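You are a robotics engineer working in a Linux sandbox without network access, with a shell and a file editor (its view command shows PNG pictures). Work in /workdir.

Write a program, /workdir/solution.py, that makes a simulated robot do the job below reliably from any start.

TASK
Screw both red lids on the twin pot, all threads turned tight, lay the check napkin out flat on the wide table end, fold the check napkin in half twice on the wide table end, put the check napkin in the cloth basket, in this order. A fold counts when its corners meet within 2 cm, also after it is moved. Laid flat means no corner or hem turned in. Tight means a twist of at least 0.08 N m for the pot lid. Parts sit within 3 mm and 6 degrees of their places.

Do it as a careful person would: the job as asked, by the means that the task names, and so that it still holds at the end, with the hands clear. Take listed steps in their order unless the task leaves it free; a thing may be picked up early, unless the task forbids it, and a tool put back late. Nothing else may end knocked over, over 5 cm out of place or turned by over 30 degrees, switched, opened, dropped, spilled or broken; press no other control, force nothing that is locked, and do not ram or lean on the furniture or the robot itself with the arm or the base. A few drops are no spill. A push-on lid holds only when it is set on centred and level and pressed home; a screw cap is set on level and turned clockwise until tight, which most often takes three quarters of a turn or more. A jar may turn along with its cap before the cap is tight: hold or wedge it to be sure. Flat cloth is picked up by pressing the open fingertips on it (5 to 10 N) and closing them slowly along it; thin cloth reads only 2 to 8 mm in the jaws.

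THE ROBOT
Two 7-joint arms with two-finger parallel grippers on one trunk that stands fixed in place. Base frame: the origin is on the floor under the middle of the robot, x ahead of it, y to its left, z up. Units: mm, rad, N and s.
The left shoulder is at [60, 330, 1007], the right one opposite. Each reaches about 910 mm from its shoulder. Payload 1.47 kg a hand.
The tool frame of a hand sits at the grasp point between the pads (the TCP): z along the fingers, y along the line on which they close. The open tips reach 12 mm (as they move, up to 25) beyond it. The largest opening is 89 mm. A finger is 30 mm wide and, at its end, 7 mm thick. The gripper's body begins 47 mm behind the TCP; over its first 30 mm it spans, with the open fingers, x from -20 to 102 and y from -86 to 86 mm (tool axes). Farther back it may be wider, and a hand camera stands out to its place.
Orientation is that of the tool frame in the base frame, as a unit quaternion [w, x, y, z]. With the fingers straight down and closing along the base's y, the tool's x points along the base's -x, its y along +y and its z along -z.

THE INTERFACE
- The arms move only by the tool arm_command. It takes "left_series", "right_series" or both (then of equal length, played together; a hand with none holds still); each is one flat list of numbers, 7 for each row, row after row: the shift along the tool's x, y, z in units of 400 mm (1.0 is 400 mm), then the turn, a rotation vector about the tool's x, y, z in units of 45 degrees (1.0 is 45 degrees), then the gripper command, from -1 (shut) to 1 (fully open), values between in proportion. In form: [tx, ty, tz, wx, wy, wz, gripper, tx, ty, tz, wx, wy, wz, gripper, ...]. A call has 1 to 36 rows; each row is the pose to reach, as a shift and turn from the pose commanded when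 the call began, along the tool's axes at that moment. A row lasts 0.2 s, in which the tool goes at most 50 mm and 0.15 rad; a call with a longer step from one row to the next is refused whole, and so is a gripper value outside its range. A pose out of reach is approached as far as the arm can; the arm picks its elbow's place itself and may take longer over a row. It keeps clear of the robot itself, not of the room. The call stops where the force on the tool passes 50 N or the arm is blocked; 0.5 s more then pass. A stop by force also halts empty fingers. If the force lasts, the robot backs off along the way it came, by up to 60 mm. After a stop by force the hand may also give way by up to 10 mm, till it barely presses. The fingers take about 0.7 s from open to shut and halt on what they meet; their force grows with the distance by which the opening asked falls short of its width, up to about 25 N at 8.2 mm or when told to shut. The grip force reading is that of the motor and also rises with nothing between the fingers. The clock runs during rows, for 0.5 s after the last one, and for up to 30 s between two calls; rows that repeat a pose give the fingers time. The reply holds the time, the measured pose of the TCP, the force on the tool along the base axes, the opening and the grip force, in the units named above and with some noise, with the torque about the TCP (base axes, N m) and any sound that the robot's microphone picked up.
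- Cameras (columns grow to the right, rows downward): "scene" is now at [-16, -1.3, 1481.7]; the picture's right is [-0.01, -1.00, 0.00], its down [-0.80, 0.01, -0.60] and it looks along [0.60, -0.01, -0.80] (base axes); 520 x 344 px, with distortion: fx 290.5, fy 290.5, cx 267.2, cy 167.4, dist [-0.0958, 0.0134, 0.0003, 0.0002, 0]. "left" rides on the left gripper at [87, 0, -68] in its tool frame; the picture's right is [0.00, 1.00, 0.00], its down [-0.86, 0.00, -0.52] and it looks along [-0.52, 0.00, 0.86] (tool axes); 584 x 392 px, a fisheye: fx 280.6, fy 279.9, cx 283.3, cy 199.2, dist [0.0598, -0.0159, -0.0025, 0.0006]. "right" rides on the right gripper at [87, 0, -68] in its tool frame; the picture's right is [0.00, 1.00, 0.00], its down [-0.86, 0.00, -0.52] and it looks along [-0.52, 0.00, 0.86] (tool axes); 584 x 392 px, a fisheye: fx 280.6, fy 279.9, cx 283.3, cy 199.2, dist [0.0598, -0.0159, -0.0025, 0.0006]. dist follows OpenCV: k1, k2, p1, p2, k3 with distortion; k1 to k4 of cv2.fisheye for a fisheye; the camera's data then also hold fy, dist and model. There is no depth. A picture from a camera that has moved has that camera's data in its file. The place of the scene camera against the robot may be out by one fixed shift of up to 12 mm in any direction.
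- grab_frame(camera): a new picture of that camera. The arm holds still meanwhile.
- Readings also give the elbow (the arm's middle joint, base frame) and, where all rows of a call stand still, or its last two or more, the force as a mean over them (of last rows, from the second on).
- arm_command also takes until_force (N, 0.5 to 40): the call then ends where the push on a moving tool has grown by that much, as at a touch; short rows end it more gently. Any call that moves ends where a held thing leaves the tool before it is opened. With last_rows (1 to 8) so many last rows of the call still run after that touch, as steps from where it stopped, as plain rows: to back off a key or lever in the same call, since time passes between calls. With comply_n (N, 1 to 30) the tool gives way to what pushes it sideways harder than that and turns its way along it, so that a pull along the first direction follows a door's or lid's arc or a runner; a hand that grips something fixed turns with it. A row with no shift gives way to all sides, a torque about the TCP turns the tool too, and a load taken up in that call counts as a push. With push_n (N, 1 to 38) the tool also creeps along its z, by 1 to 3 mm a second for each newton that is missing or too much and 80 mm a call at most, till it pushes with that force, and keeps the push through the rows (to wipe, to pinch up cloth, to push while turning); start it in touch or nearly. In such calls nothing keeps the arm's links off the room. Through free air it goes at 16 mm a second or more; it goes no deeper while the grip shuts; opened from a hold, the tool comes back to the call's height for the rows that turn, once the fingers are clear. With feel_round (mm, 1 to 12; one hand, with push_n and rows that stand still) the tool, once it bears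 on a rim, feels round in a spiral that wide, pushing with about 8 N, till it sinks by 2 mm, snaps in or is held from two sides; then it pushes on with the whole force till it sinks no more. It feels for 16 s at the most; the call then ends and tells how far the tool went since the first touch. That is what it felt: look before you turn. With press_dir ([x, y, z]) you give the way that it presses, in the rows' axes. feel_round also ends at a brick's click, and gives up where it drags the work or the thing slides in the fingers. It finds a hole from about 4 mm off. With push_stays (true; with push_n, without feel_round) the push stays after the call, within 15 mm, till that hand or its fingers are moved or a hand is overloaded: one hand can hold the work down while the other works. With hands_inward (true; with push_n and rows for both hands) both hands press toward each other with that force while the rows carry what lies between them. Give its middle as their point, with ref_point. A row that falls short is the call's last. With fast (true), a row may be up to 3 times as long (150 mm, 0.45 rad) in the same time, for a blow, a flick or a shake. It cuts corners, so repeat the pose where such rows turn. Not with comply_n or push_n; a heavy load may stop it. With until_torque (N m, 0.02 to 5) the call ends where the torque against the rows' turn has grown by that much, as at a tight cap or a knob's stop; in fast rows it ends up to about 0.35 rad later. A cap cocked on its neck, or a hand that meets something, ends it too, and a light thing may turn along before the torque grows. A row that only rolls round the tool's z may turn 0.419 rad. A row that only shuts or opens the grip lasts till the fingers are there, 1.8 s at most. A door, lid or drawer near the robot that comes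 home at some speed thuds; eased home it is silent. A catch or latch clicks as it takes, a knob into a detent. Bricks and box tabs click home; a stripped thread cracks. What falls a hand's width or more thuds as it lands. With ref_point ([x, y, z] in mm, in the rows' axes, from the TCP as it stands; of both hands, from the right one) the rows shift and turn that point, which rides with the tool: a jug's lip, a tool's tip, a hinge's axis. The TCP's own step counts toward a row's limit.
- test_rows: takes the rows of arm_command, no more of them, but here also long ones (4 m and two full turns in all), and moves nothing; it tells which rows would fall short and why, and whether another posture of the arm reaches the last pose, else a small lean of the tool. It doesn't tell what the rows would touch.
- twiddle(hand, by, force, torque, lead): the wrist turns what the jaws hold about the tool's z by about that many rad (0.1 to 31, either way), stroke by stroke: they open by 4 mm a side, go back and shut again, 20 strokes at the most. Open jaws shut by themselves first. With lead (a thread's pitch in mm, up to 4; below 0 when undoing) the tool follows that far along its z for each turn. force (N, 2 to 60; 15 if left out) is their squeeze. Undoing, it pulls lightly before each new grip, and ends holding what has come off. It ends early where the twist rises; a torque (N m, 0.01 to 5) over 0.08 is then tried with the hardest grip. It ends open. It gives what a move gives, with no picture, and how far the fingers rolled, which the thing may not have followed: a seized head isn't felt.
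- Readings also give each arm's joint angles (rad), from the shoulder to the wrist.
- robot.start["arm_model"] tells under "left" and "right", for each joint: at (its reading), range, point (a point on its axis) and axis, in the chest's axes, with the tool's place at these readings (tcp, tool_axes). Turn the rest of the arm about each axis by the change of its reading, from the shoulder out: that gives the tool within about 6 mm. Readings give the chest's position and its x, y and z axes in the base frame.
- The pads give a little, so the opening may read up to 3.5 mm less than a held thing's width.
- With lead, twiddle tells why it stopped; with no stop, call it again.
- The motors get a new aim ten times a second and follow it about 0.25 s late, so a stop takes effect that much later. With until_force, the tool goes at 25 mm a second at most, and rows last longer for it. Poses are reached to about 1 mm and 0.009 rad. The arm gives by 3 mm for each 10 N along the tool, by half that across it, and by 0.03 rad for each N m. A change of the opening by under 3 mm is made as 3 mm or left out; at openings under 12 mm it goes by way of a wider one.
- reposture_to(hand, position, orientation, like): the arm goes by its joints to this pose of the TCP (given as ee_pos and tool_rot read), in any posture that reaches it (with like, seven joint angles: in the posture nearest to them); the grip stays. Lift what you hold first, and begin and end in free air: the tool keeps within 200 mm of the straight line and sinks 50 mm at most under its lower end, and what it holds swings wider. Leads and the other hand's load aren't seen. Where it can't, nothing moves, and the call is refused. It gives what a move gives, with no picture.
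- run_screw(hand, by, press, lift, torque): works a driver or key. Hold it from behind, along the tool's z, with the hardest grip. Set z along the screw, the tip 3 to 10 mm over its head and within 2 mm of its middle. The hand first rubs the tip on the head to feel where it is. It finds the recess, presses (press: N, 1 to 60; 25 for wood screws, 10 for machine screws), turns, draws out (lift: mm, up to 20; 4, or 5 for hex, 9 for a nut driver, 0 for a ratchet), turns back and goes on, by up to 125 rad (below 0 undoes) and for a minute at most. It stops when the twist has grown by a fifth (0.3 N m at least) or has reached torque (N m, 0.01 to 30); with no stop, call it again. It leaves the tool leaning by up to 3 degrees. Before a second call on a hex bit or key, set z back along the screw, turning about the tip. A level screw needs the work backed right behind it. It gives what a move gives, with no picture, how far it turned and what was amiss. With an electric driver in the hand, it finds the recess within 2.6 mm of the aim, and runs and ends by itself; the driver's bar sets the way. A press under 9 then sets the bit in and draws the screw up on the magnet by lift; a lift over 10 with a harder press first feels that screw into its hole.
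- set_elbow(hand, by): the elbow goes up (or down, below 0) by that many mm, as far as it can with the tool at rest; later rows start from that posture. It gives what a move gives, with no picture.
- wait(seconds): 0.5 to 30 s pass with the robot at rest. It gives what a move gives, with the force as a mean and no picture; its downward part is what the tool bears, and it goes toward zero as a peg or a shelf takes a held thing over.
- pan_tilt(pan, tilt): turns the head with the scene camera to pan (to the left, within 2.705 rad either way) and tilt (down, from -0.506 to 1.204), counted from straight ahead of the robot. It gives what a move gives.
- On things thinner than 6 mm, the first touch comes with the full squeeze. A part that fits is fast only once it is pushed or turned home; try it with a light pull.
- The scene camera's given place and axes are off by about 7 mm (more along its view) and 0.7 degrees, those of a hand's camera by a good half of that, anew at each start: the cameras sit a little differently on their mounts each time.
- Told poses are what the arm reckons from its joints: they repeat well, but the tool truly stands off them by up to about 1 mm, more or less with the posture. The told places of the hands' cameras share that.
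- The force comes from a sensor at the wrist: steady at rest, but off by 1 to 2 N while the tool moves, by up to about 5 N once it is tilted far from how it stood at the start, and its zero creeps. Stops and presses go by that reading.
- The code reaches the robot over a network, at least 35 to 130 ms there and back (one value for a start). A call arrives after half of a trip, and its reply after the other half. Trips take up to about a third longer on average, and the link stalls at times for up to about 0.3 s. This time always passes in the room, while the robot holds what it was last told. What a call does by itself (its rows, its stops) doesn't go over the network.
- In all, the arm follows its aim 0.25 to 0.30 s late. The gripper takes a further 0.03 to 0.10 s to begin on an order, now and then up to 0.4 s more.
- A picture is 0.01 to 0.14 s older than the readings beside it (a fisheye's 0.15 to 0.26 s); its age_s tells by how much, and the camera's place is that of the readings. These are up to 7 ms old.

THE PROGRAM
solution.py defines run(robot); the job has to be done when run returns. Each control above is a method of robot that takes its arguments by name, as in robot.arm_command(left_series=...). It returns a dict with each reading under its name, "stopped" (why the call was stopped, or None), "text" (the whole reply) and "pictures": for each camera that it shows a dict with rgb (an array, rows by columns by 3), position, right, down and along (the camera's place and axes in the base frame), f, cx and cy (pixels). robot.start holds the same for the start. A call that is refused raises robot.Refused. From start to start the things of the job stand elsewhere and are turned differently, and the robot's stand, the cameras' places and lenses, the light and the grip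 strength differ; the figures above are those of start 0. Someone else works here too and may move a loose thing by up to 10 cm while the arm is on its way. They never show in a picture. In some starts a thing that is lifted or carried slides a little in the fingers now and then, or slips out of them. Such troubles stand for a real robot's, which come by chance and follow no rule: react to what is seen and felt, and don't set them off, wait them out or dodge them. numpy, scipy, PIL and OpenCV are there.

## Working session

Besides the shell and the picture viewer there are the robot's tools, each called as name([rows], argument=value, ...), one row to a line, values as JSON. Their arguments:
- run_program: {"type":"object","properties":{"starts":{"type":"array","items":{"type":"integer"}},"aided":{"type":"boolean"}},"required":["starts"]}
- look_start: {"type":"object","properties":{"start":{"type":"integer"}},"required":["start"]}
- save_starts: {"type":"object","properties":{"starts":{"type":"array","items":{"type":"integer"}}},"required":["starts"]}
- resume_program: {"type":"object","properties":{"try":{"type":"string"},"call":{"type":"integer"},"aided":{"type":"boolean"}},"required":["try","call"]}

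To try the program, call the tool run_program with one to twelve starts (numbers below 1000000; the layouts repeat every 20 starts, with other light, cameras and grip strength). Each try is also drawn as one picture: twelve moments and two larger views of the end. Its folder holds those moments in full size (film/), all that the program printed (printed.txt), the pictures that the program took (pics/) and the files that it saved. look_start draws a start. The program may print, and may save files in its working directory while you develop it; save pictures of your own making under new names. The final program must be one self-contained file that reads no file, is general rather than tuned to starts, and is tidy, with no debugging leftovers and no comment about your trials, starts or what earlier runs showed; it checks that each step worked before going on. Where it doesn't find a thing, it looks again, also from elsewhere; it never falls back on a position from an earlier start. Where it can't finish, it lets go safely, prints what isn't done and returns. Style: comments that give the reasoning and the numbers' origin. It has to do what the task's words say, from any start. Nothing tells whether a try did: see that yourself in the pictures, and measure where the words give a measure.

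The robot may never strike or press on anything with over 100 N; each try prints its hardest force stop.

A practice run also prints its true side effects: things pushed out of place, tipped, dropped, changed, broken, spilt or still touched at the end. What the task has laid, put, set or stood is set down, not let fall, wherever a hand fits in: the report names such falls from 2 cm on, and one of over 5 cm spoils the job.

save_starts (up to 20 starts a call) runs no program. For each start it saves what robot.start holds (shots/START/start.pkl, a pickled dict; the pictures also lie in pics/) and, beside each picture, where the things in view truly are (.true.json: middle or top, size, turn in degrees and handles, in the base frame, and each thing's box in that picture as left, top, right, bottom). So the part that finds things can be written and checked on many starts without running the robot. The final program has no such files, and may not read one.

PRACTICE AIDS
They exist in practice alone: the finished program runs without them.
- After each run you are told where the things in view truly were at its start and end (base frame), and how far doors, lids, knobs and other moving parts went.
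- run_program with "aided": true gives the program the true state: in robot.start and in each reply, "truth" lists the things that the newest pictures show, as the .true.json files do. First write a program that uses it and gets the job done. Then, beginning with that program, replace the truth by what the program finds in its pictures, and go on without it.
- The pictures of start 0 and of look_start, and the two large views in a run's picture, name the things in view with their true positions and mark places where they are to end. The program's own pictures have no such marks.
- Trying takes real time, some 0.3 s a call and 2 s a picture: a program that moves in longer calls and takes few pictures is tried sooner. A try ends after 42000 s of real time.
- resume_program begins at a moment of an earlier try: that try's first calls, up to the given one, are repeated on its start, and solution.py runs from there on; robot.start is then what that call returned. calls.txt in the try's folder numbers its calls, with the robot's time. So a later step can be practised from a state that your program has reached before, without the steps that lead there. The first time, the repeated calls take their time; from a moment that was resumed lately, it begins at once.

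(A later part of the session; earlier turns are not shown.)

```bash
cd /workdir; cat src/10_head.py src/20_camera.py src/30_body.py
```

```text
"""Screw the lids on the twin pot, then spread, fold and put away the check napkin.

Lengths are mm, angles degrees unless named otherwise; places are in the base frame.
"""
from contextlib import suppress
from copy import copy
from dataclasses import dataclass, replace
from itertools import combinations, permutations, product

import cv2
import numpy as np
from scipy import ndimage
from scipy.optimize import least_squares
from scipy.spatial.transform import Rotation

# Sizes of the furniture and the things, as measured. Their places are always looked for.
TABLE_Z = 720.0                    # height of the table top
TABLE_DEPTH = 360.0                # of the wide table end, front to back
TRAY_FLOOR, TRAY_HEIGHT = 4.0, 12.0
LID_RADIUS, LID_HEIGHT = 29.0, 14.0
RIM_RADIUS = 24.4                  # middle of the thin rim of a pot's neck
RIM_Z = TABLE_Z + TRAY_FLOOR + 70.0
NECK_SPACING = 82.0
BASKET_SIZE, BASKET_HEIGHT, BASKET_FLOOR = np.array([260.0, 200.0]), 35.0, 4.0
LONG, SHORT = 410.0, 273.0         # the napkin's hems
CHECK = 30.3                       # its pattern's period
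MIDDLE_OFF_WHITE = 6.1             # from the middle of a white stripe to the napkin's
DIAGONAL = float(np.hypot(LONG, SHORT))

# The robot.
SIDE = {"left": 1, "right": -1}    # sign of y on that hand's side
OTHER = {"left": "right", "right": "left"}
OPEN = 89.0
TIP = 25.0                         # shut fingertips lie this far past the TCP
FINGER_WIDTH, FINGER_THICKNESS = 30.0, 7.0


class Setback(Exception):
    """A step did not work; the caller looks again and retries."""


def unit(vector):
    vector = np.asarray(vector, float)
    return vector / np.linalg.norm(vector)


def heading(angle):
    """Level unit vector(s) at that angle from the base's x."""
    angle = np.radians(angle)
    return np.stack([np.cos(angle), np.sin(angle)], -1)


def bearing(vector):
    return float(np.degrees(np.arctan2(vector[1], vector[0])))


def across(vector):
    """The level vector a quarter turn to the left."""
    return np.array([-vector[1], vector[0]])


def distance(a, b):
    return float(np.linalg.norm(np.subtract(a, b)))


def above(place, height):
    """The point that high over the table top."""
    return np.array([place[0], place[1], TABLE_Z + height])


# ---------------------------------------------------------------- cameras

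# A hand camera's nominal mount in the tool frame: its place, and its right, down and along.
MOUNT_PLACE = np.array([87.0, 0.0, -68.0])
MOUNT_PITCH = 31.2
MOUNT_AXES = Rotation.from_euler("y", -MOUNT_PITCH, degrees=True).apply([[0, 1, 0], [-1, 0, 0], [0, 0, 1]])


class View:
    """A picture with its lens and the camera's place."""

    def __init__(self, picture, place=None, axes=None):
        self.rgb = picture["rgb"]
        self.place = np.array(picture["position"] if place is None else place, float)
        self.axes = np.array([picture[k] for k in ("right", "down", "along")] if axes is None else axes, float)
        self.focal = np.array([picture["f"], picture.get("fy", picture["f"])])
        self.centre = np.array([picture["cx"], picture["cy"]])
        self.dist = np.array(picture["dist"], float)
        self.fisheye = picture["model"] == "fisheye"
        # Pixels that show the room. The fisheye goes dark 310 px from its centre.
        rows, columns = np.indices(self.rgb.shape[:2])
        self.clear = (np.hypot(columns - self.centre[0], rows - self.centre[1]) < 310).astype(np.uint8)

    def project(self, points):
        x, y, z = np.moveaxis((np.asarray(points, float) - self.place) @ self.axes.T, -1, 0)
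        k = self.dist
        if self.fisheye:
            radius = np.hypot(x, y) + 1e-9
            angle = np.arctan2(radius, z)
            scale = angle * np.polyval([k[3], k[2], k[1], k[0], 1], angle ** 2) / radius
            u, v = x * scale, y * scale
        else:
            x, y = x / np.maximum(z, 1e-3), y / np.maximum(z, 1e-3)
            r2 = x * x + y * y
            scale = np.polyval([k[4], k[1], k[0], 1], r2)
            u = x * scale + 2 * k[2] * x * y + k[3] * (r2 + 2 * x * x)
            v = y * scale + 2 * k[3] * x * y + k[2] * (r2 + 2 * y * y)
        return np.stack([u, v], -1) * self.focal + self.centre

    def sample(self, points):
        """Colours at a 2-D array of points, and whether each of them is in sight."""
        pixels = np.clip(self.project(points), -1e4, 1e4).astype(np.float32)
        rgb = cv2.remap(self.rgb.astype(np.float32), pixels, None, cv2.INTER_LINEAR)
        return rgb, cv2.remap(self.clear, pixels, None, cv2.INTER_NEAREST) > 0

    def onto(self, points, z):
        """Where the sight lines through these points meet the level z."""
        rays = np.asarray(points, float) - self.place
        return (self.place + rays * (z - self.place[2]) / rays[..., 2:])[..., :2]

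    def turned(self, axes):
        """The same view in other axes, given as rows."""
        view = copy(self)
        view.place, view.axes = axes @ self.place, self.axes @ axes.T
        return view


def wall_axes(toward):
    """Up, left and back: in these axes a sheet that hangs across that direction lies level."""
    return np.array([[0, 0, 1], [*across(toward), 0], [*-toward, 0]])


class Plan:
    """A view redrawn from straight above, true to scale for things on the level z."""

    def __init__(self, view, centre, half, z, cell=1.0):
        self.view, self.z, self.cell = view, z, cell
        half = np.broadcast_to(half, 2)
        self.origin = np.asarray(centre[:2], float) - half
        self.xy = self.origin + cell * np.moveaxis(np.indices((2 * half / cell).astype(int) + 1), 0, -1)
        self.rgb, self.seen = view.sample(np.dstack([self.xy, np.full(self.xy.shape[:2], z)]))
        # Log ratios to green depend little on light and shade, and a camera's cast shifts them
        # by under 0.08. (redness, blueness): table (1.0, 0.1), tray (-0.7, -0.4), basket
        # (0.2, -0.4), napkin from white (0, -0.1) to yellow (0.15, -0.9). The 4 tames dark noise.
        logs = np.log(cv2.GaussianBlur(self.rgb, (0, 0), 0.8) + 4)
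        self.redness, self.blueness = logs[..., 0] - logs[..., 1], logs[..., 2] - logs[..., 1]

    def index(self, places):
        return (np.asarray(places, float) - self.origin) / self.cell

    def at(self, layer, places):
        """A layer's values at these places; zero off the plan."""
        return ndimage.map_coordinates(layer.astype(np.float32), np.moveaxis(self.index(places), -1, 0), order=1)

    def inside(self, polygon):
        """Mask of the convex hull of these places."""
        mask = np.zeros(self.seen.shape, np.uint8)
        hull = cv2.convexHull(np.round(self.index(polygon)[:, ::-1]).astype(np.int32))
        return cv2.fillConvexPoly(mask, hull, 1) > 0

    def disc(self, diameter):
        size = 2 * int(diameter / self.cell / 2) + 1
        return cv2.getStructuringElement(cv2.MORPH_ELLIPSE, (size, size))

    def opened(self, mask, diameter):
        return cv2.morphologyEx(mask.astype(np.uint8), cv2.MORPH_OPEN, self.disc(diameter)) > 0

    def closed(self, mask, diameter):
        return cv2.morphologyEx(mask.astype(np.uint8), cv2.MORPH_CLOSE, self.disc(diameter)) > 0

    def grown(self, mask, by):
        return cv2.dilate(mask.astype(np.uint8), self.disc(2 * by)) > 0

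    def shrunk(self, mask, by):
        return ~self.grown(~mask, by)

    def mean(self, layer, weight, sigma):
        """A layer's local mean over the masked or weighted cells."""
        total, count = (cv2.GaussianBlur((weight * part).astype(np.float32), (0, 0), sigma / self.cell)
                        for part in (layer, 1))
        return total / (count + 1e-9)

    def area(self, mask):
        return float(mask.sum()) * self.cell ** 2


def best_patch(mask, weight=None):
    """The connected part of a mask that holds the most weight (or area)."""
    labels, count = ndimage.label(mask)
    if not count:
        return mask
    return labels == 1 + np.argmax(ndimage.sum(mask if weight is None else weight, labels, range(1, count + 1)))


def mounted_view(picture, error):
    """A hand camera's view in the tool frame; error is its mount's shift (mm) and turn (rad)."""
    return View(picture, MOUNT_PLACE + error[:3], Rotation.from_rotvec(error[3:]).apply(MOUNT_AXES))


def finger_outline(opening):
    """Points on the open fingers' silhouette, the edges' directions and a point inside (tool frame).

    The four edges of a finger: its end, the end and the rear side of its pad, and its back."""
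    face = opening / 2 + 1.3       # the pad's rounded border lies this far behind its face
    edges = [((15, face + 2, 11), (15, face + 5, 11), 4),
             ((12, face + 0.25, 12), (-10, face + 0.25, 12), 10),
             ((-15, face - 0.15, 8), (-15, face - 0.15, -14), 10),
             ((15, face + 7.5, 10), (15, face + 7.5, -1), 7)]
    rows = [np.array([point, unit(np.subtract(end, start)), (0, face + 2, 0)]) * [1, side, 1]
            for side in (1, -1) for start, end, count in edges for point in np.linspace(start, end, count)]
    return np.moveaxis(np.array(rows), 1, 0)


def find_finger_edges(picture, opening, error, search):
    """Where the fingers' outline shows in a picture: pixels, outward normals and which are good."""
    view = mounted_view(picture, error)
    points, directions, inner = finger_outline(opening)
    pixels = view.project(points)
    normals = (view.project(points + directions) - pixels)[:, ::-1] * [1, -1]
    normals /= np.linalg.norm(normals, axis=1, keepdims=True)
    normals *= np.sign(((pixels - view.project(inner)) * normals).sum(1))[:, None]
    # The fingers are dark and grey; everything behind them is brighter or more colourful.
    rgb = view.rgb.astype(np.float32)
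    vivid = ndimage.gaussian_filter(np.sqrt(2 * rgb.max(2) - rgb.min(2)), 0.7)

    def read(where):
        return ndimage.map_coordinates(vivid, [where[..., 1], where[..., 0]], order=1, mode="nearest")

    shifts = np.moveaxis(np.indices((2 * search + 1,) * 2) - search, 0, -1).reshape(-1, 1, 2)
    for finger in (points[:, 1] > 0, points[:, 1] < 0):
        tried, out = pixels[finger] + shifts, normals[finger]
        score = np.clip(read(tried + 1.5 * out) - read(tried - 1.5 * out), -1, 2)
        score -= 0.15 * np.clip(read(tried - 3 * out) - 8, 0, 9)
        pixels[finger] = tried[score.sum(1).argmax()]
    offsets = np.arange(-3, 3.01, 0.1)
    lines = pixels[:, None] + offsets[:, None] * normals[:, None]
    rise = read(lines + 0.8 * normals[:, None]) ** 2 - read(lines - 0.8 * normals[:, None]) ** 2
    best = rise.argmax(1)
    good = (rise.max(1) > 12) & (best > 0) & (best < len(offsets) - 1)
    return lines[np.arange(len(best)), best], normals, good


def mount_error(picture, opening):
    """How a hand camera really sits, from its own open fingers, and what share of their outline fits.

    Mounts are off by some 4 mm and 0.4 degrees (the weak priors), too much for a lid on its neck."""
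    error, points = np.zeros(6), finger_outline(opening)[0]
    for search in (24, 0):
        pixels, normals, good = find_finger_edges(picture, opening, error, search)

        def misfit(guess):
            gaps = ((mounted_view(picture, guess).project(points) - pixels) * normals).sum(1)
            return np.concatenate([good * gaps, guess[:3] / 4, guess[3:] / 0.005])

        error = least_squares(misfit, error, loss="cauchy", f_scale=0.5 + search / 8,
                              x_scale=[1, 1, 1, 0.005, 0.005, 0.005]).x
    return error, np.mean(good & (np.abs(misfit(error)[:len(good)]) < 0.7))

# ---------------------------------------------------------------- the arms

FINGERS_DOWN = Rotation.from_euler("y", 180, degrees=True)
ROW_SHIFT, ROW_TURN, ROW_ROLL, CALL_ROWS = 45.0, 7.8, 22.0, 36    # a little under the interface's limits
WRIST_BEHIND, WRIST_ASIDE = 247.0, 76.0    # the wrist's centre from the TCP, by the arm model
WRIST_REACH = 625.0                        # the straight arm has 649; the rest keeps the elbow bent


@dataclass(frozen=True)
class Pose:
    """Where a hand's fingertips are, and how it is turned and opened.

    At yaw 180 the jaws close along y and the camera is on the far side; the last joint allows
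    about 175 degrees either way of the arm's bearing plus 180, so yaw isn't wrapped. lean is a
    level vector: how many degrees the fingers point that way off straight down."""
    tip: np.ndarray
    yaw: float = 180.0
    lean: tuple = (0.0, 0.0)
    opening: float = 0.0

    @property
    def rotation(self):
        swing = Rotation.from_rotvec([self.lean[1], -self.lean[0], 0], degrees=True)
        return swing * Rotation.from_euler("z", self.yaw, degrees=True) * FINGERS_DOWN

    @property
    def tcp(self):
        return self.tip - self.rotation.apply([0, 0, TIP])

    def shifted(self, by):
        return replace(self, tip=self.tip + by)

    def toward(self, goal, share):
        def mix(a, b):
            return np.add(a, share * np.subtract(b, a))
        return Pose(mix(self.tip, goal.tip), float(mix(self.yaw, goal.yaw)), mix(self.lean, goal.lean),
                    float(mix(self.opening, goal.opening)))


def drawn_back(opening):
    """By how much open fingertips fall short of TIP: they swing on links of 55 mm."""
    return 55 - np.sqrt(55 ** 2 - (opening / 2 - 9) ** 2)


def shoulder(hand):
    return np.array([60.0, 330.0 * SIDE[hand], 1007.0])


def parked(hand):
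    """To the side, out of the other hand's and the head's way."""
    return Pose(above((350, 440 * SIDE[hand]), 240), opening=OPEN)


def arm_bearing(hand, place):
    return bearing(np.subtract(place[:2], shoulder(hand)[:2]))


def within_reach(hand, pose):
    along = pose.rotation.apply([0, 0, 1])
    offset = pose.tcp - WRIST_BEHIND * along - shoulder(hand)
    aside = np.linalg.norm(np.cross(offset, along)) - WRIST_ASIDE
    return np.hypot(offset @ along, aside) <= WRIST_REACH


def leaning(hand, pose, direction=None):
    """The pose, leant along direction (else away from the shoulder) just enough to be reached."""
    direction = heading(arm_bearing(hand, pose.tip)) if direction is None else np.asarray(direction)
    for extra in range(0, 66, 2):
        leant = replace(pose, lean=np.add(pose.lean, extra * direction))
        if within_reach(hand, leant):
            return leant
    raise Setback("out of the arm's reach")


def jaw_yaw(closing, near):
    """Of the yaws at which the jaws close along that level vector, the one next to near."""
    yaw = bearing(closing) - 90
    return yaw + 180 * round((near - yaw) / 180)


class Body:
    """The robot in terms of fingertip poses, with its latest readings."""

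    def __init__(self, robot):
        self.robot = robot
        self.readings = dict(robot.start)
        self.asked = {hand: min(self.opening(hand), OPEN) for hand in SIDE}
        self.mount = {hand: np.zeros(6) for hand in SIDE}
        self.mount_fit = {hand: 0.0 for hand in SIDE}
        for hand in SIDE:
            if hand in robot.start["pictures"]:
                self.calibrate(hand, robot.start["pictures"][hand])

    def opening(self, hand):
        return self.readings[hand + "_opening"]

    def force(self, hand):
        return np.array(self.readings[hand + "_ft_force"])

    def twist(self, hand):
        """Torque that resists a clockwise turn about the vertical, N m."""
        return self.readings[hand + "_ft_torque"][2]

    def pose(self, hand):
        w, *xyz = self.readings[hand + "_tool_rot"]
        rotation = Rotation.from_quat([*xyz, w])
        along = rotation.apply([0, 0, 1])
        level = max(np.hypot(*along[:2]), 1e-9)
        lean = along[:2] / level * np.degrees(np.arctan2(level, -along[2]))
        tip = np.array(self.readings[hand + "_ee_pos"]) + TIP * along
        yaw = np.degrees((Pose(tip, 0.0, lean).rotation.inv() * rotation).as_rotvec() @ [0, 0, -1])
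        # The last joint tells which full turn the yaw is in.
        rough = arm_bearing(hand, tip) + 180 + SIDE[hand] * np.degrees(self.readings[hand + "_joint angles"][6])
        return Pose(tip, yaw + 360 * round((rough - yaw) / 360), lean, self.asked[hand])

    def move(self, paths, step=ROW_SHIFT, rows=1, rest=0, **options):
        """Take each hand through its list of poses, in step with the other.

        A leg has at least rows rows of at most step mm; rest rows then stand still. Returns whether
        a stop asked for in options came; any other stop is a Setback."""
        last = {hand: self.pose(hand) for hand in paths}
        series = {hand: [] for hand in paths}
        for leg in zip(*paths.values()):
            goals = dict(zip(paths, leg))
            count = max(rows, *(self.rows_needed(last[hand], goals[hand], step) for hand in paths))
            for hand in paths:
                series[hand] += [last[hand].toward(goals[hand], (i + 1) / count) for i in range(count)]
            last = goals
        for hand in paths:
            series[hand] += [last[hand]] * rest
        for first in range(0, len(next(iter(series.values()))), CALL_ROWS):
            parts = {hand: poses[first:first + CALL_ROWS] for hand, poses in series.items()}
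            stopped = self.send(parts, options)
            if stopped and "asked" in stopped:
                return True
            if stopped:
                raise Setback(stopped)
        return False

    @staticmethod
    def rows_needed(start, goal, step):
        shift, tilt = distance(start.tip, goal.tip), distance(start.lean, goal.lean)
        only_rolls = shift == 0 and tilt == 0
        turn = (abs(goal.yaw - start.yaw) + tilt) / (ROW_ROLL if only_rolls else ROW_TURN)
        return int(np.ceil(max(shift / step, turn)))

    def send(self, series, options):
        """One call of arm_command, its rows counted from where the tools stand."""
        arguments = {}
        for hand, poses in series.items():
            start = self.pose(hand)
            back = start.rotation.inv()
            rows = [[*back.apply(pose.tcp - start.tcp) / 400, *(back * pose.rotation).as_rotvec() / (np.pi / 4),
                     np.clip(2 * pose.opening / OPEN - 1, -1, 1)] for pose in poses]
            arguments[hand + "_series"] = np.round(rows, 6).ravel().tolist()
        try:
            reply = self.robot.arm_command(**arguments, **options)
        except self.robot.Refused as refusal:
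            raise Setback(str(refusal)) from refusal
        self.readings.update(reply)
        self.asked.update({hand: poses[-1].opening for hand, poses in series.items()})
        if "out of reach" in reply["text"] and not reply["stopped"] and any(
                distance(self.pose(hand).tip, poses[-1].tip) > 12 for hand, poses in series.items()):
            for hand in series:
                self.straighten(hand)
            return "the arm fell short"
        return reply["stopped"]

    def go(self, hand, *poses, **how):
        return self.move({hand: poses}, **how)

    def grip(self, hands, opening, **how):
        """Change the opening where the hands stand."""
        self.move({hand: [replace(self.pose(hand), opening=opening)] for hand in hands}, **how)

    def way_to(self, hand, goal):
        """Straight up from the table first, then on to the goal."""
        pose = self.pose(hand)
        return [leaning(hand, replace(pose, tip=above(pose.tip, max(pose.tip[2] - TABLE_Z, 110)))), goal]

    def park(self, *hands):
        paths = {hand: self.way_to(hand, parked(hand)) for hand in hands
                 if distance(self.pose(hand).tip, parked(hand).tip) > 20 or self.opening(hand) < OPEN - 2}
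        if paths:
            self.move(paths)
        for hand in hands:
            self.straighten(hand)

    def reposture(self, hand, pose, like):
        """Go to a pose in free air by the joints, in the posture nearest to like; if refused, stay."""
        with suppress(self.robot.Refused):
            self.readings.update(self.robot.reposture_to(
                hand=hand, position=pose.tcp.tolist(), orientation=np.roll(pose.rotation.as_quat(), 1).tolist(),
                like=[float(angle) for angle in like]))

    def straighten(self, hand):
        """Bring the elbow back over the line from shoulder to hand.

        Row by row the elbow wanders sideways, till the first joint would meet its end."""
        joints, pose = self.readings[hand + "_joint angles"], self.pose(hand)
        if abs(joints[2]) > 0.7:
            turn = arm_bearing(hand, pose.tip)
            first, last = SIDE[hand] * np.radians([-turn, pose.yaw - turn - 180])
            self.reposture(hand, pose, [first, 0.2, 0.0, joints[3], 0.0, 1.2, last])

    def picture(self, camera):
        return self.robot.grab_frame(camera=camera)["pictures"][camera]

    def calibrate(self, hand, picture):
        """Keep the best fit of the camera's mount; a finger before a dark ground fits badly."""
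        if self.mount_fit[hand] < 0.9 and self.opening(hand) > OPEN - 2:
            error, fit = mount_error(picture, self.opening(hand))
            if fit > max(self.mount_fit[hand], 0.5):
                self.mount[hand], self.mount_fit[hand] = error, fit

    def look(self, hand):
        """The hand camera's view, placed by the calibrated mount, with the fingers masked out."""
        picture = self.picture(hand)
        self.calibrate(hand, picture)
        local = mounted_view(picture, self.mount[hand])
        tool = View(picture).axes.T @ MOUNT_AXES
        view = View(picture, self.readings[hand + "_ee_pos"] + tool @ local.place, local.axes @ tool.T)
        half = self.opening(hand) / 2
        end = TIP + 1 - drawn_back(2 * half)
        for side in (1, -1):
            corners = [(x, side * (half + y), z) for x in (-18, 18)
                       for y, z in ((-1, end), (11, end), (17, end - 16), (-1, -45), (50, -45))]
            cv2.fillConvexPoly(view.clear, cv2.convexHull(local.project(corners).astype(np.int32)), 0)
        return view

    def viewpoint(self, hand, target, height, yaw=180.0, lean=0.0):
        """A pose whose camera is that high over the target and has it in the picture's clear part.

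        The fingers hide what lies over 11 degrees below the optical axis, so the target goes 12 above."""
        for extra in range(0, 60, 4):
            pose = Pose(np.zeros(3), yaw, lean * -heading(yaw) + extra * heading(arm_bearing(hand, target)), OPEN)
            sight = pose.rotation.apply(Rotation.from_euler("y", 12 - MOUNT_PITCH, degrees=True).apply([0, 0, 1]))
            camera = target + sight * height / sight[2]
            pose = pose.shifted(camera - pose.tcp - pose.rotation.apply(MOUNT_PLACE))
            if within_reach(hand, pose):
                return pose
        raise Setback("no viewpoint within reach")

    def look_at(self, hand, target, height, yaw=180.0, lean=0.0, alone=False):
        """A view of the target from a viewpoint; if alone, the other hand parks meanwhile."""
        paths = {hand: self.way_to(hand, self.viewpoint(hand, target, height, yaw, lean))}
        if alone:
            paths[OTHER[hand]] = self.way_to(OTHER[hand], parked(OTHER[hand]))
        # Two rows of rest: the arm lags 0.3 s and the picture another 0.25 s.
        self.move(paths, rest=2)
        view = self.look(hand)
        for moved in paths:
            self.straighten(moved)
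        return view
```

```bash
cd /workdir; cat src/35_survey.py src/40_lidvision.py src/45_lids.py
```

```text
# ---------------------------------------------------------------- seeing the table

def pale(plan):
    """Cells of the napkin's or the basket's colours: neither red, green, blue nor black."""
    return plan.seen & (np.abs(plan.redness - 0.07) < 0.3) & (plan.blueness < 0.12) & (plan.rgb[..., 1] > 28)


def cloth_mask(plan):
    """The cells that show the napkin; none if it isn't in view."""
    light = pale(plan)
    inner = plan.shrunk(light, 3)
    # The checks swing the blueness by 0.05 to 0.2 (root mean square), the basket's weave by under 0.02.
    swing = plan.mean(plan.blueness, inner, 2) - plan.mean(plan.blueness, inner, 10)
    yellow = inner & (plan.blueness < -0.45) & (swing < -0.04) & (plan.mean(swing ** 2, inner, 10) > 0.06 ** 2)
    if plan.area(yellow) < 300:
        return np.zeros_like(light)
    # The napkin's white and yellow share one tint, and the basket's is 0.09 redder. The blurred
    # border with the table is redder too, so it is taken back in afterward.
    tint = plan.redness + 0.16 * plan.blueness
    own = light & (plan.mean(tint, light, 1.5) < np.median(tint[yellow]) + 0.045)
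    # No part of the napkin is farther than a check and a half from yellow, unlike floor and robot.
    own = plan.opened(own & plan.grown(yellow, 22), 5)
    return ndimage.binary_fill_holes(best_patch(plan.closed(light & plan.grown(own, 3), 4), yellow))


def footprint(plan, mask, height):
    """The outline on the table of an upright thing that high, from its silhouette in a plan."""
    low = cv2.convexHull(plan.xy[mask].astype(np.float32))[:, 0]
    high = plan.view.onto(np.column_stack([low, np.full(len(low), plan.z)]), plan.z + height)
    _, shared = cv2.intersectConvexConvex(low, high.astype(np.float32))
    return (low if shared is None else shared[:, 0]).astype(float)


def basket_cells(plan):
    return pale(plan) & (plan.blueness < -0.22) & ~plan.grown(cloth_mask(plan), 6)


def tray_cells(plan, within):
    green = plan.opened(within & plan.seen & (plan.redness < -0.3) & (plan.blueness < -0.1), 4)
    return green & best_patch(plan.closed(green, 90))    # the pot, 72 wide, splits the tray in two


def depth_in(outline, place):
    """How far inside an outline a place lies; negative outside."""
    return cv2.pointPolygonTest(np.float32(outline), tuple(map(float, place)), True)


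class Layout:
    """What stands where on the table: the tray toward the right hand, the basket toward the left."""

    def __init__(self):
        self.front = None                  # x of the table's front edge
        self.tray = self.basket = None     # footprints
        self.pot = []                      # the middles of its necks

    def survey(self, view, centre, half):
        plan = Plan(view, centre, half, TABLE_Z, 2.0)
        wood = plan.opened(plan.seen & (plan.redness > 0.6), 12)
        if plan.area(wood) < 200 * 200:
            raise Setback("the table is not in view")
        # The lower third of the columns' first wood: fingers or cloth hide the edge in some of them.
        front = float(np.percentile(plan.xy[wood.argmax(0), 0, 0][wood.any(0)], 35))
        top = plan.inside(plan.xy[wood]) & (np.abs(plan.xy[..., 0] - front - TABLE_DEPTH / 2) < TABLE_DEPTH / 2 + 15)
        green = tray_cells(plan, top)
        tan = best_patch(plan.opened(top & basket_cells(plan), 24))
        if plan.area(green) < 70 * 70 or plan.area(tan) < 100 * 100:
            raise Setback("the tray or the basket is not in view")
        self.front = front
        self.tray, self.basket = footprint(plan, green, TRAY_HEIGHT), footprint(plan, tan, BASKET_HEIGHT)

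    @property
    def gap(self):
        return self.basket[:, 1].min() - self.tray[:, 1].max()

    def spot(self, behind, aside=0.0):
        """The place that far behind the front edge and to the left of the gap's middle."""
        return np.array([self.front + behind, self.tray[:, 1].max() + self.gap / 2 + aside])

    def has_room(self, pose):
        """Whether a hand can come down there: on the table, off the walls of tray and basket, off the pot."""
        def shadow(xs, splay, heights):
            points = [(x, side * (pose.opening / 2 + splay), -z) for x in xs for side in (1, -1) for z in heights]
            return cv2.convexHull(np.float32(pose.tip + pose.rotation.apply(points))[:, :2].copy())[:, 0]

        def off_walls(outline, splay, height):
            fingers = shadow((-20, 20), splay, (0, height))
            return (not cv2.intersectConvexConvex(fingers, np.float32(outline))[0]
                    or all(depth_in(outline, point) > 8 for point in fingers))

        # The fingers' backs splay out as they rise. The knuckles and the camera begin 72 mm up,
        # a little lower than the pot's lids.
        return (shadow((-15, 15), 9, [0])[:, 0].min() > self.front - 4
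                and off_walls(self.tray, 15, TRAY_HEIGHT) and off_walls(self.basket, 33, BASKET_HEIGHT)
                and all(depth_in(shadow((-22, 104), 44, [72]), neck) < -LID_RADIUS - 5 for neck in self.pot))

# ---------------------------------------------------------------- seeing the pot and the lids

LID_YAW = 270.0        # the jaws close along the tray, and the camera is on the left
LID_OPENING = 72.0
LID_GRIP = 1.5         # the fingertips end this far above the lid's lower edge


def lid_red(rgb):
    """High on a lid's top; lower on the dark red table, the lid's ribbed side and all else."""
    return rgb[..., 0] - 0.7 * rgb[..., 1]


def ring_layers(plan, layer, radius, sectors=24):
    """For every cell as a centre, the layer's values at that radius in each direction."""
    layer = cv2.GaussianBlur(layer.astype(np.float32), (0, 0), 0.8 / plan.cell)
    return np.array([cv2.warpAffine(layer, np.float32([[1, 0, -step[1]], [0, 1, -step[0]]]), layer.shape[::-1])
                     for step in heading(np.arange(sectors) * 360 / sectors) * radius / plan.cell])


def peaks(plan, score, least, apart):
    """Places of the score's maxima that reach least, best first."""
    score, found = score.copy(), []
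    while score.max() >= least:
        found.append(plan.xy[np.unravel_index(score.argmax(), score.shape)])
        score[np.linalg.norm(plan.xy - found[-1], axis=-1) < apart] = -np.inf
    return found


def fit_circle(view, centre, z, radius, response):
    """Centre and radius of a level circle near the given one.

    response turns the colours along each spoke (0.2 mm apart) into a peak on the circle."""
    spokes = heading(np.arange(0, 360, 4))
    centre = np.array(centre[:2], float)
    for window in (3.0, 1.6):
        radii = radius + np.arange(-25, 26) * 0.2
        places = centre + radii[:, None] * spokes[:, None]
        rgb, seen = view.sample(np.dstack([places, np.full(places.shape[:2], z)]))
        strength = np.where(np.abs(radii - radius) <= window, response(rgb), -np.inf)
        good = seen.all(1) & (strength.max(1) > 0.25 * np.median(strength.max(1)))
        if good.mean() < 0.4:
            raise Setback("a round outline is hidden")
        hits = places[np.arange(len(spokes)), strength.argmax(1)][good]
        fit = least_squares(lambda c: np.linalg.norm(hits - c[:2], axis=1) - c[2], [*centre, radius],
                            loss="cauchy", f_scale=0.25).x
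        centre, radius = fit[:2], fit[2]
    return centre, radius


def find_lids(view, centre, half, z, doubt=np.inf):
    """Middles of the lids' tops that lie about on the level z; within doubt of it, z is trusted."""
    plan = Plan(view, centre, half, z)
    red = lid_red(plan.rgb)
    # A lid is an evenly red disc whose colour falls off in nearly every direction.
    inner = ring_layers(plan, red, LID_RADIUS - 4)
    outer = ring_layers(plan, np.where(plan.seen, red, 0), LID_RADIUS + 4)
    score = np.percentile(inner - outer, 20, axis=0)
    score[(np.percentile(inner, 15, axis=0) < 50) | (plan.redness < 0.35)] = 0
    lids = []
    for guess in peaks(plan, score, 14, 1.8 * LID_RADIUS):
        middle, radius = fit_circle(view, guess, z, LID_RADIUS,
                                    lambda rgb: -ndimage.gaussian_filter1d(lid_red(rgb), 3, axis=1, order=1))
        # A top off the level z looks too large or small; scaling it back finds its true level.
        level = view.place[2] + (z - view.place[2]) * (LID_RADIUS - 0.2) / radius
        if abs(level - z) < 18:
            level = z if abs(level - z) < doubt else level
            lids.append(np.array([*view.onto([*middle, z], level), level]))
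    return lids


def find_necks(view, centre, half):
    """Middles of the pots' open necks."""
    plan = Plan(view, centre, half, RIM_Z)
    # The rim is a thin lavender ring, lighter than the wall on either side, round a filling.
    blue = plan.rgb[..., 2]
    lavender = (plan.blueness > 0.15) & (np.abs(plan.redness) < 0.3)
    ridge = blue - cv2.GaussianBlur(blue, (0, 0), 2.5)
    score = np.clip(ring_layers(plan, ridge, RIM_RADIUS, 36), -10, 10).mean(0)
    score[(ring_layers(plan, lavender, RIM_RADIUS - 0.5).mean(0) < 0.6) | (plan.redness > 0.55)
          | (ring_layers(plan, lavender, 8, 8).mean(0) > 0.6)] = 0
    return [fit_circle(view, guess, RIM_Z, RIM_RADIUS,
                       lambda rgb: -ndimage.gaussian_filter1d(rgb[..., 2], 4, axis=1, order=2))[0]
            for guess in peaks(plan, score, 3, 2 * RIM_RADIUS)]


def lid_edge(view, pose):
    """How far toward the camera the held lid's lower edge lies from its place in a centred grip."""
    toward, shifts = -heading(pose.yaw), np.arange(-12, 12.1, 0.2)
    places = pose.tip[:2] + LID_RADIUS * heading(bearing(toward) + np.arange(-30, 31, 3))[:, None] + shifts[:, None] * toward
    rgb = view.sample(np.dstack([places, np.full(places.shape[:2], pose.tip[2] - LID_GRIP)]))[0] + 4
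    # The edge is seen against the tray or the pot, neither of which is red.
    redness = np.clip(np.log(rgb[..., 0] / rgb[..., 1]), 0.3, 1.1).mean(0)
    return float(shifts[ndimage.gaussian_filter1d(redness, 3, order=1).argmin()])


class Tray:
    """The tray with the pot and the loose lids, as one view shows them."""

    def __init__(self, view, centre, layout):
        self.plan = Plan(view, centre, 240, TABLE_Z + TRAY_FLOOR, 2.0)
        self.green = tray_cells(self.plan, np.abs(self.plan.xy[..., 0] - layout.spot(TABLE_DEPTH / 2)[0]) < TABLE_DEPTH / 2)
        if self.plan.area(self.green) < 70 * 70:
            raise Setback("the tray is not in view")
        self.outline = footprint(self.plan, self.green, TRAY_HEIGHT)
        self.middle = self.plan.xy[self.plan.inside(self.outline)].mean(0)
        # Each neck is open, or it has a lid whose top is some 4 mm above the rim.
        sites = [(place, False) for place in find_necks(view, self.middle, 190)]
        sites += [(lid[:2], True) for lid in find_lids(view, self.middle, 190, RIM_Z + 5)]
        pairs = [pair for pair in combinations(sites, 2) if abs(distance(pair[0][0], pair[1][0]) - NECK_SPACING) < 9]
        if not pairs:
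            raise Setback("the pot is not in view")
        self.open = [place for place, capped in pairs[0] if not capped]
        self.capped = [place for place, capped in pairs[0] if capped]
        self.lids = [lid[:2] for lid in find_lids(view, self.middle, 240, TABLE_Z + TRAY_FLOOR + LID_HEIGHT)]

    def floor(self, place):
        return TRAY_FLOOR if depth_in(self.outline, place) > 0 else 0.0

    def grip_yaw(self, lid):
        """The yaw that keeps the open fingers clear of the tray's wall, the other lid and the pot."""
        others = [(place, LID_RADIUS) for place in self.lids if distance(place, lid) > LID_RADIUS]
        others += [(place, 50.0) for place in self.open + self.capped]    # the knuckles pass the pot's walls

        def room(yaw):
            points = [lid + side * (LID_OPENING / 2 + 4) * heading(yaw + 90) + width * heading(yaw)
                      for side in (1, -1) for width in (-15, 0, 15)]
            gaps = [distance(point, place) - radius for point in points for place, radius in others]
            return min(10, *gaps, *(abs(depth_in(self.outline, point) - 2) - 2 for point in points)) - abs(yaw - LID_YAW) / 100

        return float(max(range(180, 331, 5), key=room))

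    def free_place(self, lid):
        """The roomiest place on the tray once that lid is lifted."""
        free = self.green | (np.linalg.norm(self.plan.xy - lid, axis=-1) < LID_RADIUS + 12) & self.plan.inside(self.outline)
        room = ndimage.distance_transform_edt(self.plan.closed(free, 10))
        return self.plan.xy[np.unravel_index(room.argmax(), room.shape)]


# ---------------------------------------------------------------- screwing the lids on

LID_HAND = "right"
HOVER = RIM_Z + 17     # fingertips and a held lid pass over the pot and a lid on it
SEATED = RIM_Z - 7     # a lid's lower edge where its thread takes; a turn then draws it 3.3 mm down
PUSH = 9               # N; the pot's friction on the tray then holds some 0.4 N m
TIGHT = 0.17           # N m, over twice what is asked; a running thread takes 0.03


def look_aside(body, place, pose, offset):
    """A view of that place, hovering so far aside that neither fingers nor a held lid hide it.

    Lids and necks are seen at the same yaw and slant, so the camera's errors cancel between them."""
    body.go(LID_HAND, replace(pose, tip=np.array([*place + offset * heading(pose.yaw), HOVER])), step=30, rest=2)
    return body.look(LID_HAND)


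def home_in(body, place, pose, offset, find):
    """The exact place of what find sees nearest to that place, following it if it has been moved."""
    for _ in range(3):
        found = find(look_aside(body, place, pose, offset), place)
        if not found:
            break
        nearest = min(found, key=lambda thing: distance(thing[:2], place))
        if distance(nearest[:2], place) < 6:
            return nearest
        place = nearest[:2]
    raise Setback("a lid or a neck is not where it was seen")


def grip_lid(body, place, yaw, bottom, doubt):
    """Take hold of the lid near that place whose lower edge is about on the level bottom."""
    pose = Pose(np.zeros(3), yaw, opening=LID_OPENING)
    *lid, top = home_in(body, place, pose, 35, lambda view, near: find_lids(view, near, 70, bottom + LID_HEIGHT, doubt))
    body.go(LID_HAND, replace(pose, tip=np.array([*lid, HOVER])), rest=1)
    free, goal = body.force(LID_HAND)[2], replace(pose, tip=np.array([*lid, top - LID_HEIGHT + LID_GRIP]))
    if (body.go(LID_HAND, goal, step=5, until_force=5) or body.force(LID_HAND)[2] > free + 3.5
            or distance(body.pose(LID_HAND).tip, goal.tip) > 3):
        raise Setback("a finger landed on something")
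    body.grip([LID_HAND], 0)
    if abs(body.opening(LID_HAND) - 2 * LID_RADIUS) > 4:
        raise Setback("the lid is not in the fingers")


def leave_lid(body):
    body.grip([LID_HAND], max(LID_OPENING - 4, body.opening(LID_HAND)), rest=1)
    pose = body.pose(LID_HAND)
    body.go(LID_HAND, replace(pose, tip=np.array([*pose.tip[:2], max(HOVER, pose.tip[2])])), step=25)


def set_back(body, place):
    """Set the held lid down on the tray, where it comes to lie level again."""
    pose = body.pose(LID_HAND)
    body.go(LID_HAND, *(replace(pose, tip=np.array([*spot, HOVER])) for spot in (pose.tip[:2], place)), step=20)
    body.go(LID_HAND, replace(pose, tip=above(place, TRAY_FLOOR - 1)), step=5, until_force=4)


def turn(body, by, pace=10, **how):
    """Turn the lid clockwise, pace degrees a row, while pressing it down."""
    pose = body.pose(LID_HAND)
    return body.go(LID_HAND, replace(pose, yaw=pose.yaw - by), rows=int(np.ceil(abs(by) / pace)), **{"push_n": PUSH, **how})


def seated(body):
    return body.pose(LID_HAND).tip[2] - LID_GRIP < SEATED + 2.5


def start_thread(body):
    """With the lid touching the neck, see that it drops over the rim and runs freely."""
    if not seated(body):
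        turn(body, -30, push_n=5)
    if not seated(body):
        body.go(LID_HAND, body.pose(LID_HAND), rows=4, push_n=8, feel_round=6)
    yaw = body.pose(LID_HAND).yaw
    if not seated(body) or turn(body, 90, until_torque=0.1):
        turn(body, body.pose(LID_HAND).yaw - yaw - 20, push_n=3)
        raise Setback("the lid doesn't take the thread")


def fetch_lid(body, tray, lid, neck):
    """Bring a loose lid onto an open neck and start its thread; failing that, set it back on the tray."""
    grip_lid(body, lid, tray.grip_yaw(lid), TABLE_Z + tray.floor(lid), doubt=6)
    pose = body.pose(LID_HAND)
    pose = Pose(pose.tip, pose.yaw)
    try:
        body.go(LID_HAND, replace(pose, tip=np.array([*pose.tip[:2], HOVER])), step=20)
        neck = home_in(body, neck, pose, 52, lambda view, near: find_necks(view, near, 150))
        if abs(lid_edge(look_aside(body, neck, pose, 0), body.pose(LID_HAND))) > 2.5:
            raise Setback("the lid has slid in the fingers")
        body.go(LID_HAND, replace(pose, tip=np.array([*neck, SEATED - 3])), step=3, until_force=4)
        start_thread(body)
    except Setback:
        if abs(body.opening(LID_HAND) - 2 * LID_RADIUS) < 8:
            set_back(body, tray.free_place(lid))
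        raise


def wrist_room(body):
    """How many degrees the wrist can still turn clockwise, of the 335 it has."""
    pose = body.pose(LID_HAND)
    return pose.yaw - arm_bearing(LID_HAND, pose.tip) - 10


def regrip(body):
    """Take the lid anew with the wrist wound back."""
    held = body.pose(LID_HAND)
    # The push has bent the arm; it is eased first, or the open fingers would sink.
    body.go(LID_HAND, held.shifted([0, 0, 4]), replace(held.shifted([0, 0, 6]), opening=LID_OPENING - 4), rest=2)
    body.go(LID_HAND, Pose(held.tip, held.yaw, opening=LID_OPENING - 4))
    body.go(LID_HAND, replace(body.pose(LID_HAND), yaw=held.yaw + 240))
    body.grip([LID_HAND], 0)


def tighten(body):
    """Turn the held lid till the wrist feels it tight; the thread has about one turn."""
    for _ in range(5):
        if wrist_room(body) < 90:
            regrip(body)
        if turn(body, wrist_room(body) - 48, until_torque=0.05):
            # The seat takes 0.005 N m more for each degree, and then comes a hard stop.
            for _ in range(16):
                turn(body, 3, 1.5)
                if body.twist(LID_HAND) >= TIGHT:
                    if not seated(body):
                        raise Setback("the lid is cocked")
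                    return
    raise Setback("the lid doesn't get tight")


def see_tray(body, layout, attempt):
    """The tray from above; from another side and from higher up on later attempts."""
    centre = layout.tray.mean(0)
    yaw, height = ((LID_YAW, 280), (180, 330), (100, 300))[attempt % 3]
    return Tray(body.look_at(LID_HAND, above(centre, 30), height, yaw, lean=8), centre, layout)


def screw_lids(body, layout):
    """Go on till both necks show a lid that has been felt tight."""
    tight, setbacks = [], 0
    while setbacks < 8:
        try:
            tray = see_tray(body, layout, setbacks)
            layout.tray, layout.pot = tray.outline, tray.open + tray.capped
            loose = [lid for lid in tray.capped if all(distance(lid, done) > 15 for done in tight)]
            if loose:
                grip_lid(body, loose[0], LID_YAW, SEATED, doubt=0)
            elif not tray.open:
                return
            elif tray.lids:
                # Each lid goes on the neck on its own side of the tray.
                fetch_lid(body, tray, *(min(places, key=lambda place: place[1]) for places in (tray.lids, tray.open)))
            else:
                raise Setback("a lid is not in view")
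            tighten(body)
            tight.append(body.pose(LID_HAND).tip[:2])
        except Setback as setback:
            print("lids:", setback)
            setbacks += 1
        leave_lid(body)
    raise Setback("too many setbacks")
```

```bash
cd /workdir; cat src/50_napvision.py src/80_basket.py src/90_main.py
```

```text
# ---------------------------------------------------------------- seeing the napkin

PINCH = 32.0    # opening before a pinch: it gathers a pleat half as high


class Napkin:
    """The napkin's outline as one view shows it."""

    def __init__(self, view, centre, half, z=TABLE_Z + 2):
        self.plan = Plan(view, centre, half, z)
        self.mask = cloth_mask(self.plan)
        self.area = self.plan.area(self.mask)
        if self.area < 50 * 50:
            raise Setback("the napkin is not in view")
        contour = max(cv2.findContours(self.mask.astype(np.uint8), cv2.RETR_EXTERNAL, cv2.CHAIN_APPROX_NONE)[0], key=len)
        self.outline = self.plan.xy[contour[:, 0, 1], contour[:, 0, 0]]
        self.middle = self.plan.xy[self.mask].mean(0)

    def extreme(self, direction):
        return self.outline[(self.outline @ direction).argmax()]

    def tips(self):
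        """The outline's pointed places, sharpest first: a free corner has a quarter of cloth round it."""
        share = self.plan.at(self.plan.mean(self.mask | ~self.plan.seen, np.ones_like(self.mask), 7), self.outline)
        found = []
        for index in np.argsort(share):
            if (not found or share[index] < 0.42) and all(distance(self.outline[index], other) > 45 for other in found):
                found.append(self.outline[index])
        return found

    def corners(self):
        """Where the outline's four straight sides meet: near left, near right, far right, far left."""
        box = cv2.boxPoints(cv2.minAreaRect(self.outline.astype(np.float32))).astype(float)
        box = box[np.argsort([-bearing(corner - box.mean(0)) % 360 for corner in box])][[2, 1, 0, 3]]
        lines = []
        for start, end, opposite in zip(box, np.roll(box, -1, 0), np.roll(box, -2, 0)):
            along = (self.outline - start) @ (end - start) / distance(start, end) ** 2
            inward = (self.outline - end) @ (opposite - end) / distance(opposite, end) ** 2
            side = self.outline[(np.abs(along - 0.5) < 0.42) & (inward < 0.4)]
            if len(side) < 20:
                return box
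            line = cv2.fitLine(side.astype(np.float32), cv2.DIST_HUBER, 1.0, 0.01, 0.01).ravel()
            lines.append([*across(line[:2]), across(line[:2]) @ line[2:]])
        pairs = np.stack([np.roll(lines, 1, 0), lines], 1)
        return np.linalg.solve(pairs[..., :2], pairs[..., 2:])[..., 0]

    def wave(self, place, direction):
        """The checks' swing along that direction round that place; its phase tells where white lies."""
        plan = self.plan
        # A window of about one check's radius tells directions some 10 degrees apart.
        cloth = plan.shrunk(self.mask & plan.seen, 4)
        swing = np.exp(-((plan.xy - place) ** 2).sum(-1) / (2 * 24 ** 2)) * cloth * (plan.blueness - plan.mean(plan.blueness, cloth, 12))
        return (swing * np.exp(2j * np.pi * (plan.xy - place) @ direction / CHECK)).sum()

    def stripes(self, place, direction):
        """How strongly the checks round that place repeat along and across that direction."""
        return sum(abs(self.wave(place, way)) ** 2 for way in (direction, across(direction)))

    def to_middle(self, place, along):
        """How far along from a place within 6 mm of it the uppermost layer's middle line runs."""
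        white = np.angle(self.wave(place, along)) / (2 * np.pi) * CHECK
        return min(white + np.array([MIDDLE_OFF_WHITE, -MIDDLE_OFF_WHITE]), key=abs)

    def corner_gaps(self):
        """How far the cloth stays from each of its corners."""
        return np.linalg.norm(self.outline - self.corners()[:, None], axis=2).min(1)

    def bluntness(self, corner):
        """The outline's width 3 mm in from its end at that corner; blur makes it 10 for a sharp one."""
        outward = unit(np.sign(corner - self.middle))
        reach = self.outline @ outward
        return np.ptp(self.outline[reach > reach.max() - 3] @ across(outward))

    def pinch_near(self, layout, hand, goal, closings, yaw=None, margin=2):
        """The pinch nearest to goal, along one of these directions, with both fingertips wholly on cloth."""
        places = goal + np.moveaxis(np.mgrid[-70:71:2, -70:71:2], 0, -1).reshape(-1, 2)
        places = places[np.argsort(np.linalg.norm(places - goal, axis=1))]
        cloth, options = self.plan.shrunk(self.mask, margin), []
        for closing in closings:
            pads = np.array([side * (PINCH / 2 + depth) * closing + width * across(closing) for side in (1, -1)
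                             for depth in (0, FINGER_THICKNESS) for width in np.linspace(-0.5, 0.5, 5) * FINGER_WIDTH])
            fits = places[self.plan.at(cloth, places[:, None] + pads).min(1) > 0.5]
            for place in np.concatenate([fits[:20], fits[20::25]]):
                with suppress(Setback):
                    pose = pinch_pose(layout, hand, place, closing, yaw=yaw)
                    # A leaning finger holds with its corner only: 3 degrees count as a millimetre.
                    options.append((distance(place, goal) + np.hypot(*pose.lean) / 3, pose))
                    break
        if not options:
            raise Setback("no place to pinch the napkin")
        return min(options, key=lambda option: option[0])[1]


def side_lengths(corners):
    """Of the near, right, far and left side."""
    return np.linalg.norm(corners - np.roll(corners, -1, 0), axis=1)


def lowest_corner(views, place, toward):
    """Where the sight lines to the lowest yellow of the napkin that hangs over that place meet.

    Also returns by how much they miss each other: two low corners may each be lowest in one view."""
    axes = wall_axes(toward)
    # From 215 mm up, the sight lines pass over the basket and all else that is tan.
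    centre, sights = axes @ above(place, 335), []
    for view in views:
        plan = Plan(view.turned(axes), centre, (120, 200), centre[2])
        yellow = plan.opened(pale(plan) & (plan.blueness < -0.35) & (plan.redness > -0.05), 4)
        points = plan.xy[yellow & best_patch(plan.closed(yellow, 22), yellow)]
        if len(points) < 200:
            return None, np.inf
        lowest = points[points[:, 0] < points[:, 0].min() + 5].mean(0)
        sights.append(unit(np.array([*lowest, centre[2]]) @ axes - view.place))
    apart = views[1].place - views[0].place
    lengths = np.linalg.lstsq(np.transpose([sights[0], -sights[1]]), apart, rcond=None)[0]
    ends = [view.place + length * sight for view, length, sight in zip(views, lengths, sights)]
    return np.mean(ends, 0), distance(*ends)


def pinch_pose(layout, hand, place, closing, opening=PINCH, yaw=None):
    """The hand on the table at that place, turned near that yaw or else with its camera to the left.

    Both fingertips must touch, so the hand may lean only about the line on which they close."""
    turn = arm_bearing(hand, place)
    outward = across(closing) * np.sign(across(closing) @ heading(turn))
    first = jaw_yaw(closing, 225 + turn if yaw is None else yaw)
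    for yaw in (first, first - 180, first + 180):
        for lean in range(0, 46, 2):
            pose = Pose(above(place, FINGER_WIDTH / 2 * np.sin(np.radians(lean))), yaw, lean * outward, opening)
            if within_reach(hand, pose):
                if 10 < yaw - turn < 350 and layout.has_room(pose):
                    return pose
                break
    raise Setback("no room or reach for a pinch")


# ---------------------------------------------------------------- the basket

BASKET_WALL = 7.0    # from the outside of the basket's rim to the inside of its flared wall, half way up
NOSE = 24.0          # opening for the bite on a folded napkin's crest


def find_basket(body, layout):
    """The basket's middle and its long axis, pointing left, from its rim seen from above."""
    guess = layout.basket.mean(0)
    plan = Plan(body.look_at("left", above(guess, BASKET_HEIGHT), 330, lean=15), guess, (190, 250), TABLE_Z + BASKET_HEIGHT)
    tan = basket_cells(plan) & (plan.xy[..., 0] > layout.front - 10)
    tan = best_patch(plan.opened(ndimage.binary_fill_holes(tan), 40))
    if plan.area(tan) < 0.8 * BASKET_SIZE.prod():
        raise Setback("the basket is not in full view")
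    box = cv2.boxPoints(cv2.minAreaRect(plan.xy[tan].astype(np.float32))).astype(float)
    axis = unit(max(box[1] - box[0], box[2] - box[1], key=np.linalg.norm))
    return box.mean(0), axis * np.sign(axis[1])


def shove(body, hand, wall, by, height):
    """Push the wall at that place by so much along y, with two fingers side by side so that it turns square."""
    onward = np.sign(by) * LEFTWARD
    touching = wall - FINGER_WIDTH / 2 * onward
    touch_down(body, {hand: leaning(hand, Pose(above(touching - 25 * onward, height - 6), 270, opening=50))})
    pose = body.pose(hand)
    body.go(hand, replace(pose, tip=np.array([*touching + by * LEFTWARD, pose.tip[2]])), step=6)
    body.go(hand, *(leaning(hand, body.pose(hand).shifted([*-10 * onward, rise])) for rise in (0, 90)), step=25)


def make_room(body, layout):
    """Move the basket and the tray apart if the gap is too narrow for the napkin and the fingers at its hems.

    Each may end 50 mm out of place, and the pot may have crept 11 on its tray already."""
    lacking = LONG + 70 - layout.gap
    if lacking > 8:
        middle, _ = find_basket(body, layout)
        shove(body, "left", middle + (BASKET_SIZE[0] / 2 - BASKET_WALL) * LEFTWARD, min(lacking, 38), 16)
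        body.park("left")
    if lacking > 38 + 8:
        edge = np.array([(layout.tray[:, 0].min() + layout.tray[:, 0].max()) / 2, layout.tray[:, 1].max()])
        shove(body, "right", edge, -min(lacking - 38, 28), 4)


def take_crest(body, layout, corners):
    """Pinch the very nose of the second crest; a wider bite would draw the top layer along.

    The hand gives way to the hind finger as it closes. A bite that misses shifts nothing."""
    near_left, near_right, far_right, far_left = corners
    onward = unit(near_left + far_left - near_right - far_right)
    for past in (1, -3, -7):    # where the leading pad comes down, counted from the outline
        grip = pinch_pose(layout, "left", (near_left + far_left) / 2 + (past - NOSE / 2) * onward, onward, NOSE, yaw=180)
        touch_down(body, {"left": grip.shifted([0, 0, 4])})
        pose = body.pose("left")
        with suppress(Setback):
            body.go("left", pose, replace(pose.shifted([*-NOSE / 4 * onward, 0]), opening=0), rows=6, push_n=2)
            body.go("left", body.pose("left").shifted([*12 * onward, 14]), rows=3)
            check_held(body, "left")
            return body.pose("left")
        body.grip(["left"], NOSE)
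    raise Setback("the folded napkin's crest can't be taken")


def put_in_basket(body, layout, corners):
    """Draw the folded napkin by its crest over the rim into the basket, and return the basket's middle.

    Kept low, the layers lie on each other all the way; hanging free, they would slip apart."""
    middle, axis = find_basket(body, layout)
    grip = take_crest(body, layout, corners)
    # The path runs a little near the robot, which keeps the four loose corners off the far wall.
    wall = middle - (BASKET_SIZE[0] / 2 - 4) * axis + 8 * across(axis) - grip.tip[:2]
    carry(body, {"left": Pose(grip.tip, jaw_yaw(axis, 180))},
          [(wall + travel * axis, height, 0) for travel, height in ((-30, 50), (90, 50), (185, 30), (219, 12))],
          step=16, rest=2)
    body.grip(["left"], 20)
    body.go("left", leaning("left", body.pose("left").shifted([0, 0, 70]), AHEAD), step=15)
    return middle


# ---------------------------------------------------------------- the job

ROUNDS = 5
# The task allows 20 mm between the corners; the rest is for what the pictures don't tell.
STRIP_LIMIT, PACKET_LIMIT = 15.0, 16.0


def find_layout(body):
    """The table as the head sees it, else as a hand does. The head ends looking at the table."""
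    layout = Layout()
    body.park(*SIDE)
    body.robot.pan_tilt(pan=0.0, tilt=0.92)
    for camera in ("scene", *SIDE):
        with suppress(Setback):
            view = (View(body.picture(camera)) if camera == "scene"
                    else body.look_at(camera, above((600, 0), 0), 480, lean=24, alone=True))
            layout.survey(view, (620, 0), (380, 850))
            return layout
    raise Setback("the table with the tray and the basket is not in view")


def require(what, error, limit):
    if error > limit:
        raise Setback(f"{what} the corners lie some {error:.0f} mm apart")


def stow_napkin(body, layout, slack):
    """One round from spreading to the basket, with every result measured."""
    fold_lengthwise(body, layout, smooth(body, layout, spread(body, layout)))
    strip = measure(body, layout.spot(NEAR_HEM + SHORT / 4))
    require("after the first fold", strip_error(strip), STRIP_LIMIT + slack)
    fold_crosswise(body, layout, strip)
    packet = measure(body, layout.spot(NEAR_HEM + SHORT / 4, 70))
    require("after the second fold", packet_error(packet), PACKET_LIMIT + slack)
    packet = measure(body, put_in_basket(body, layout, packet), BASKET_FLOOR + 2)
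    if min(depth_in(layout.basket, corner) for corner in packet) < -5:
        raise Setback("the napkin doesn't lie inside the basket")
    require("in the basket", packet_error(packet), PACKET_LIMIT + 3 + slack)


def do_napkin(body, layout):
    overview(body, layout)
    make_room(body, layout)
    for done in range(ROUNDS):
        try:
            # Each round is a little less strict, since a near miss is likelier to count than not.
            return stow_napkin(body, layout, slack=1.5 * done)
        except Setback as setback:
            recover(body, layout, setback)
    raise Setback("no round came out right")


def run(robot):
    body, undone = Body(robot), ["screwing the lids on", "folding the napkin into the basket"]
    try:
        layout = find_layout(body)
        for step in (screw_lids, do_napkin):
            step(body, layout)
            undone.pop(0)
        print("done")
    except Setback as setback:
        print(f"not done: {'; '.join(undone)} ({setback})")
    with suppress(Setback):
        body.park(*SIDE)
```

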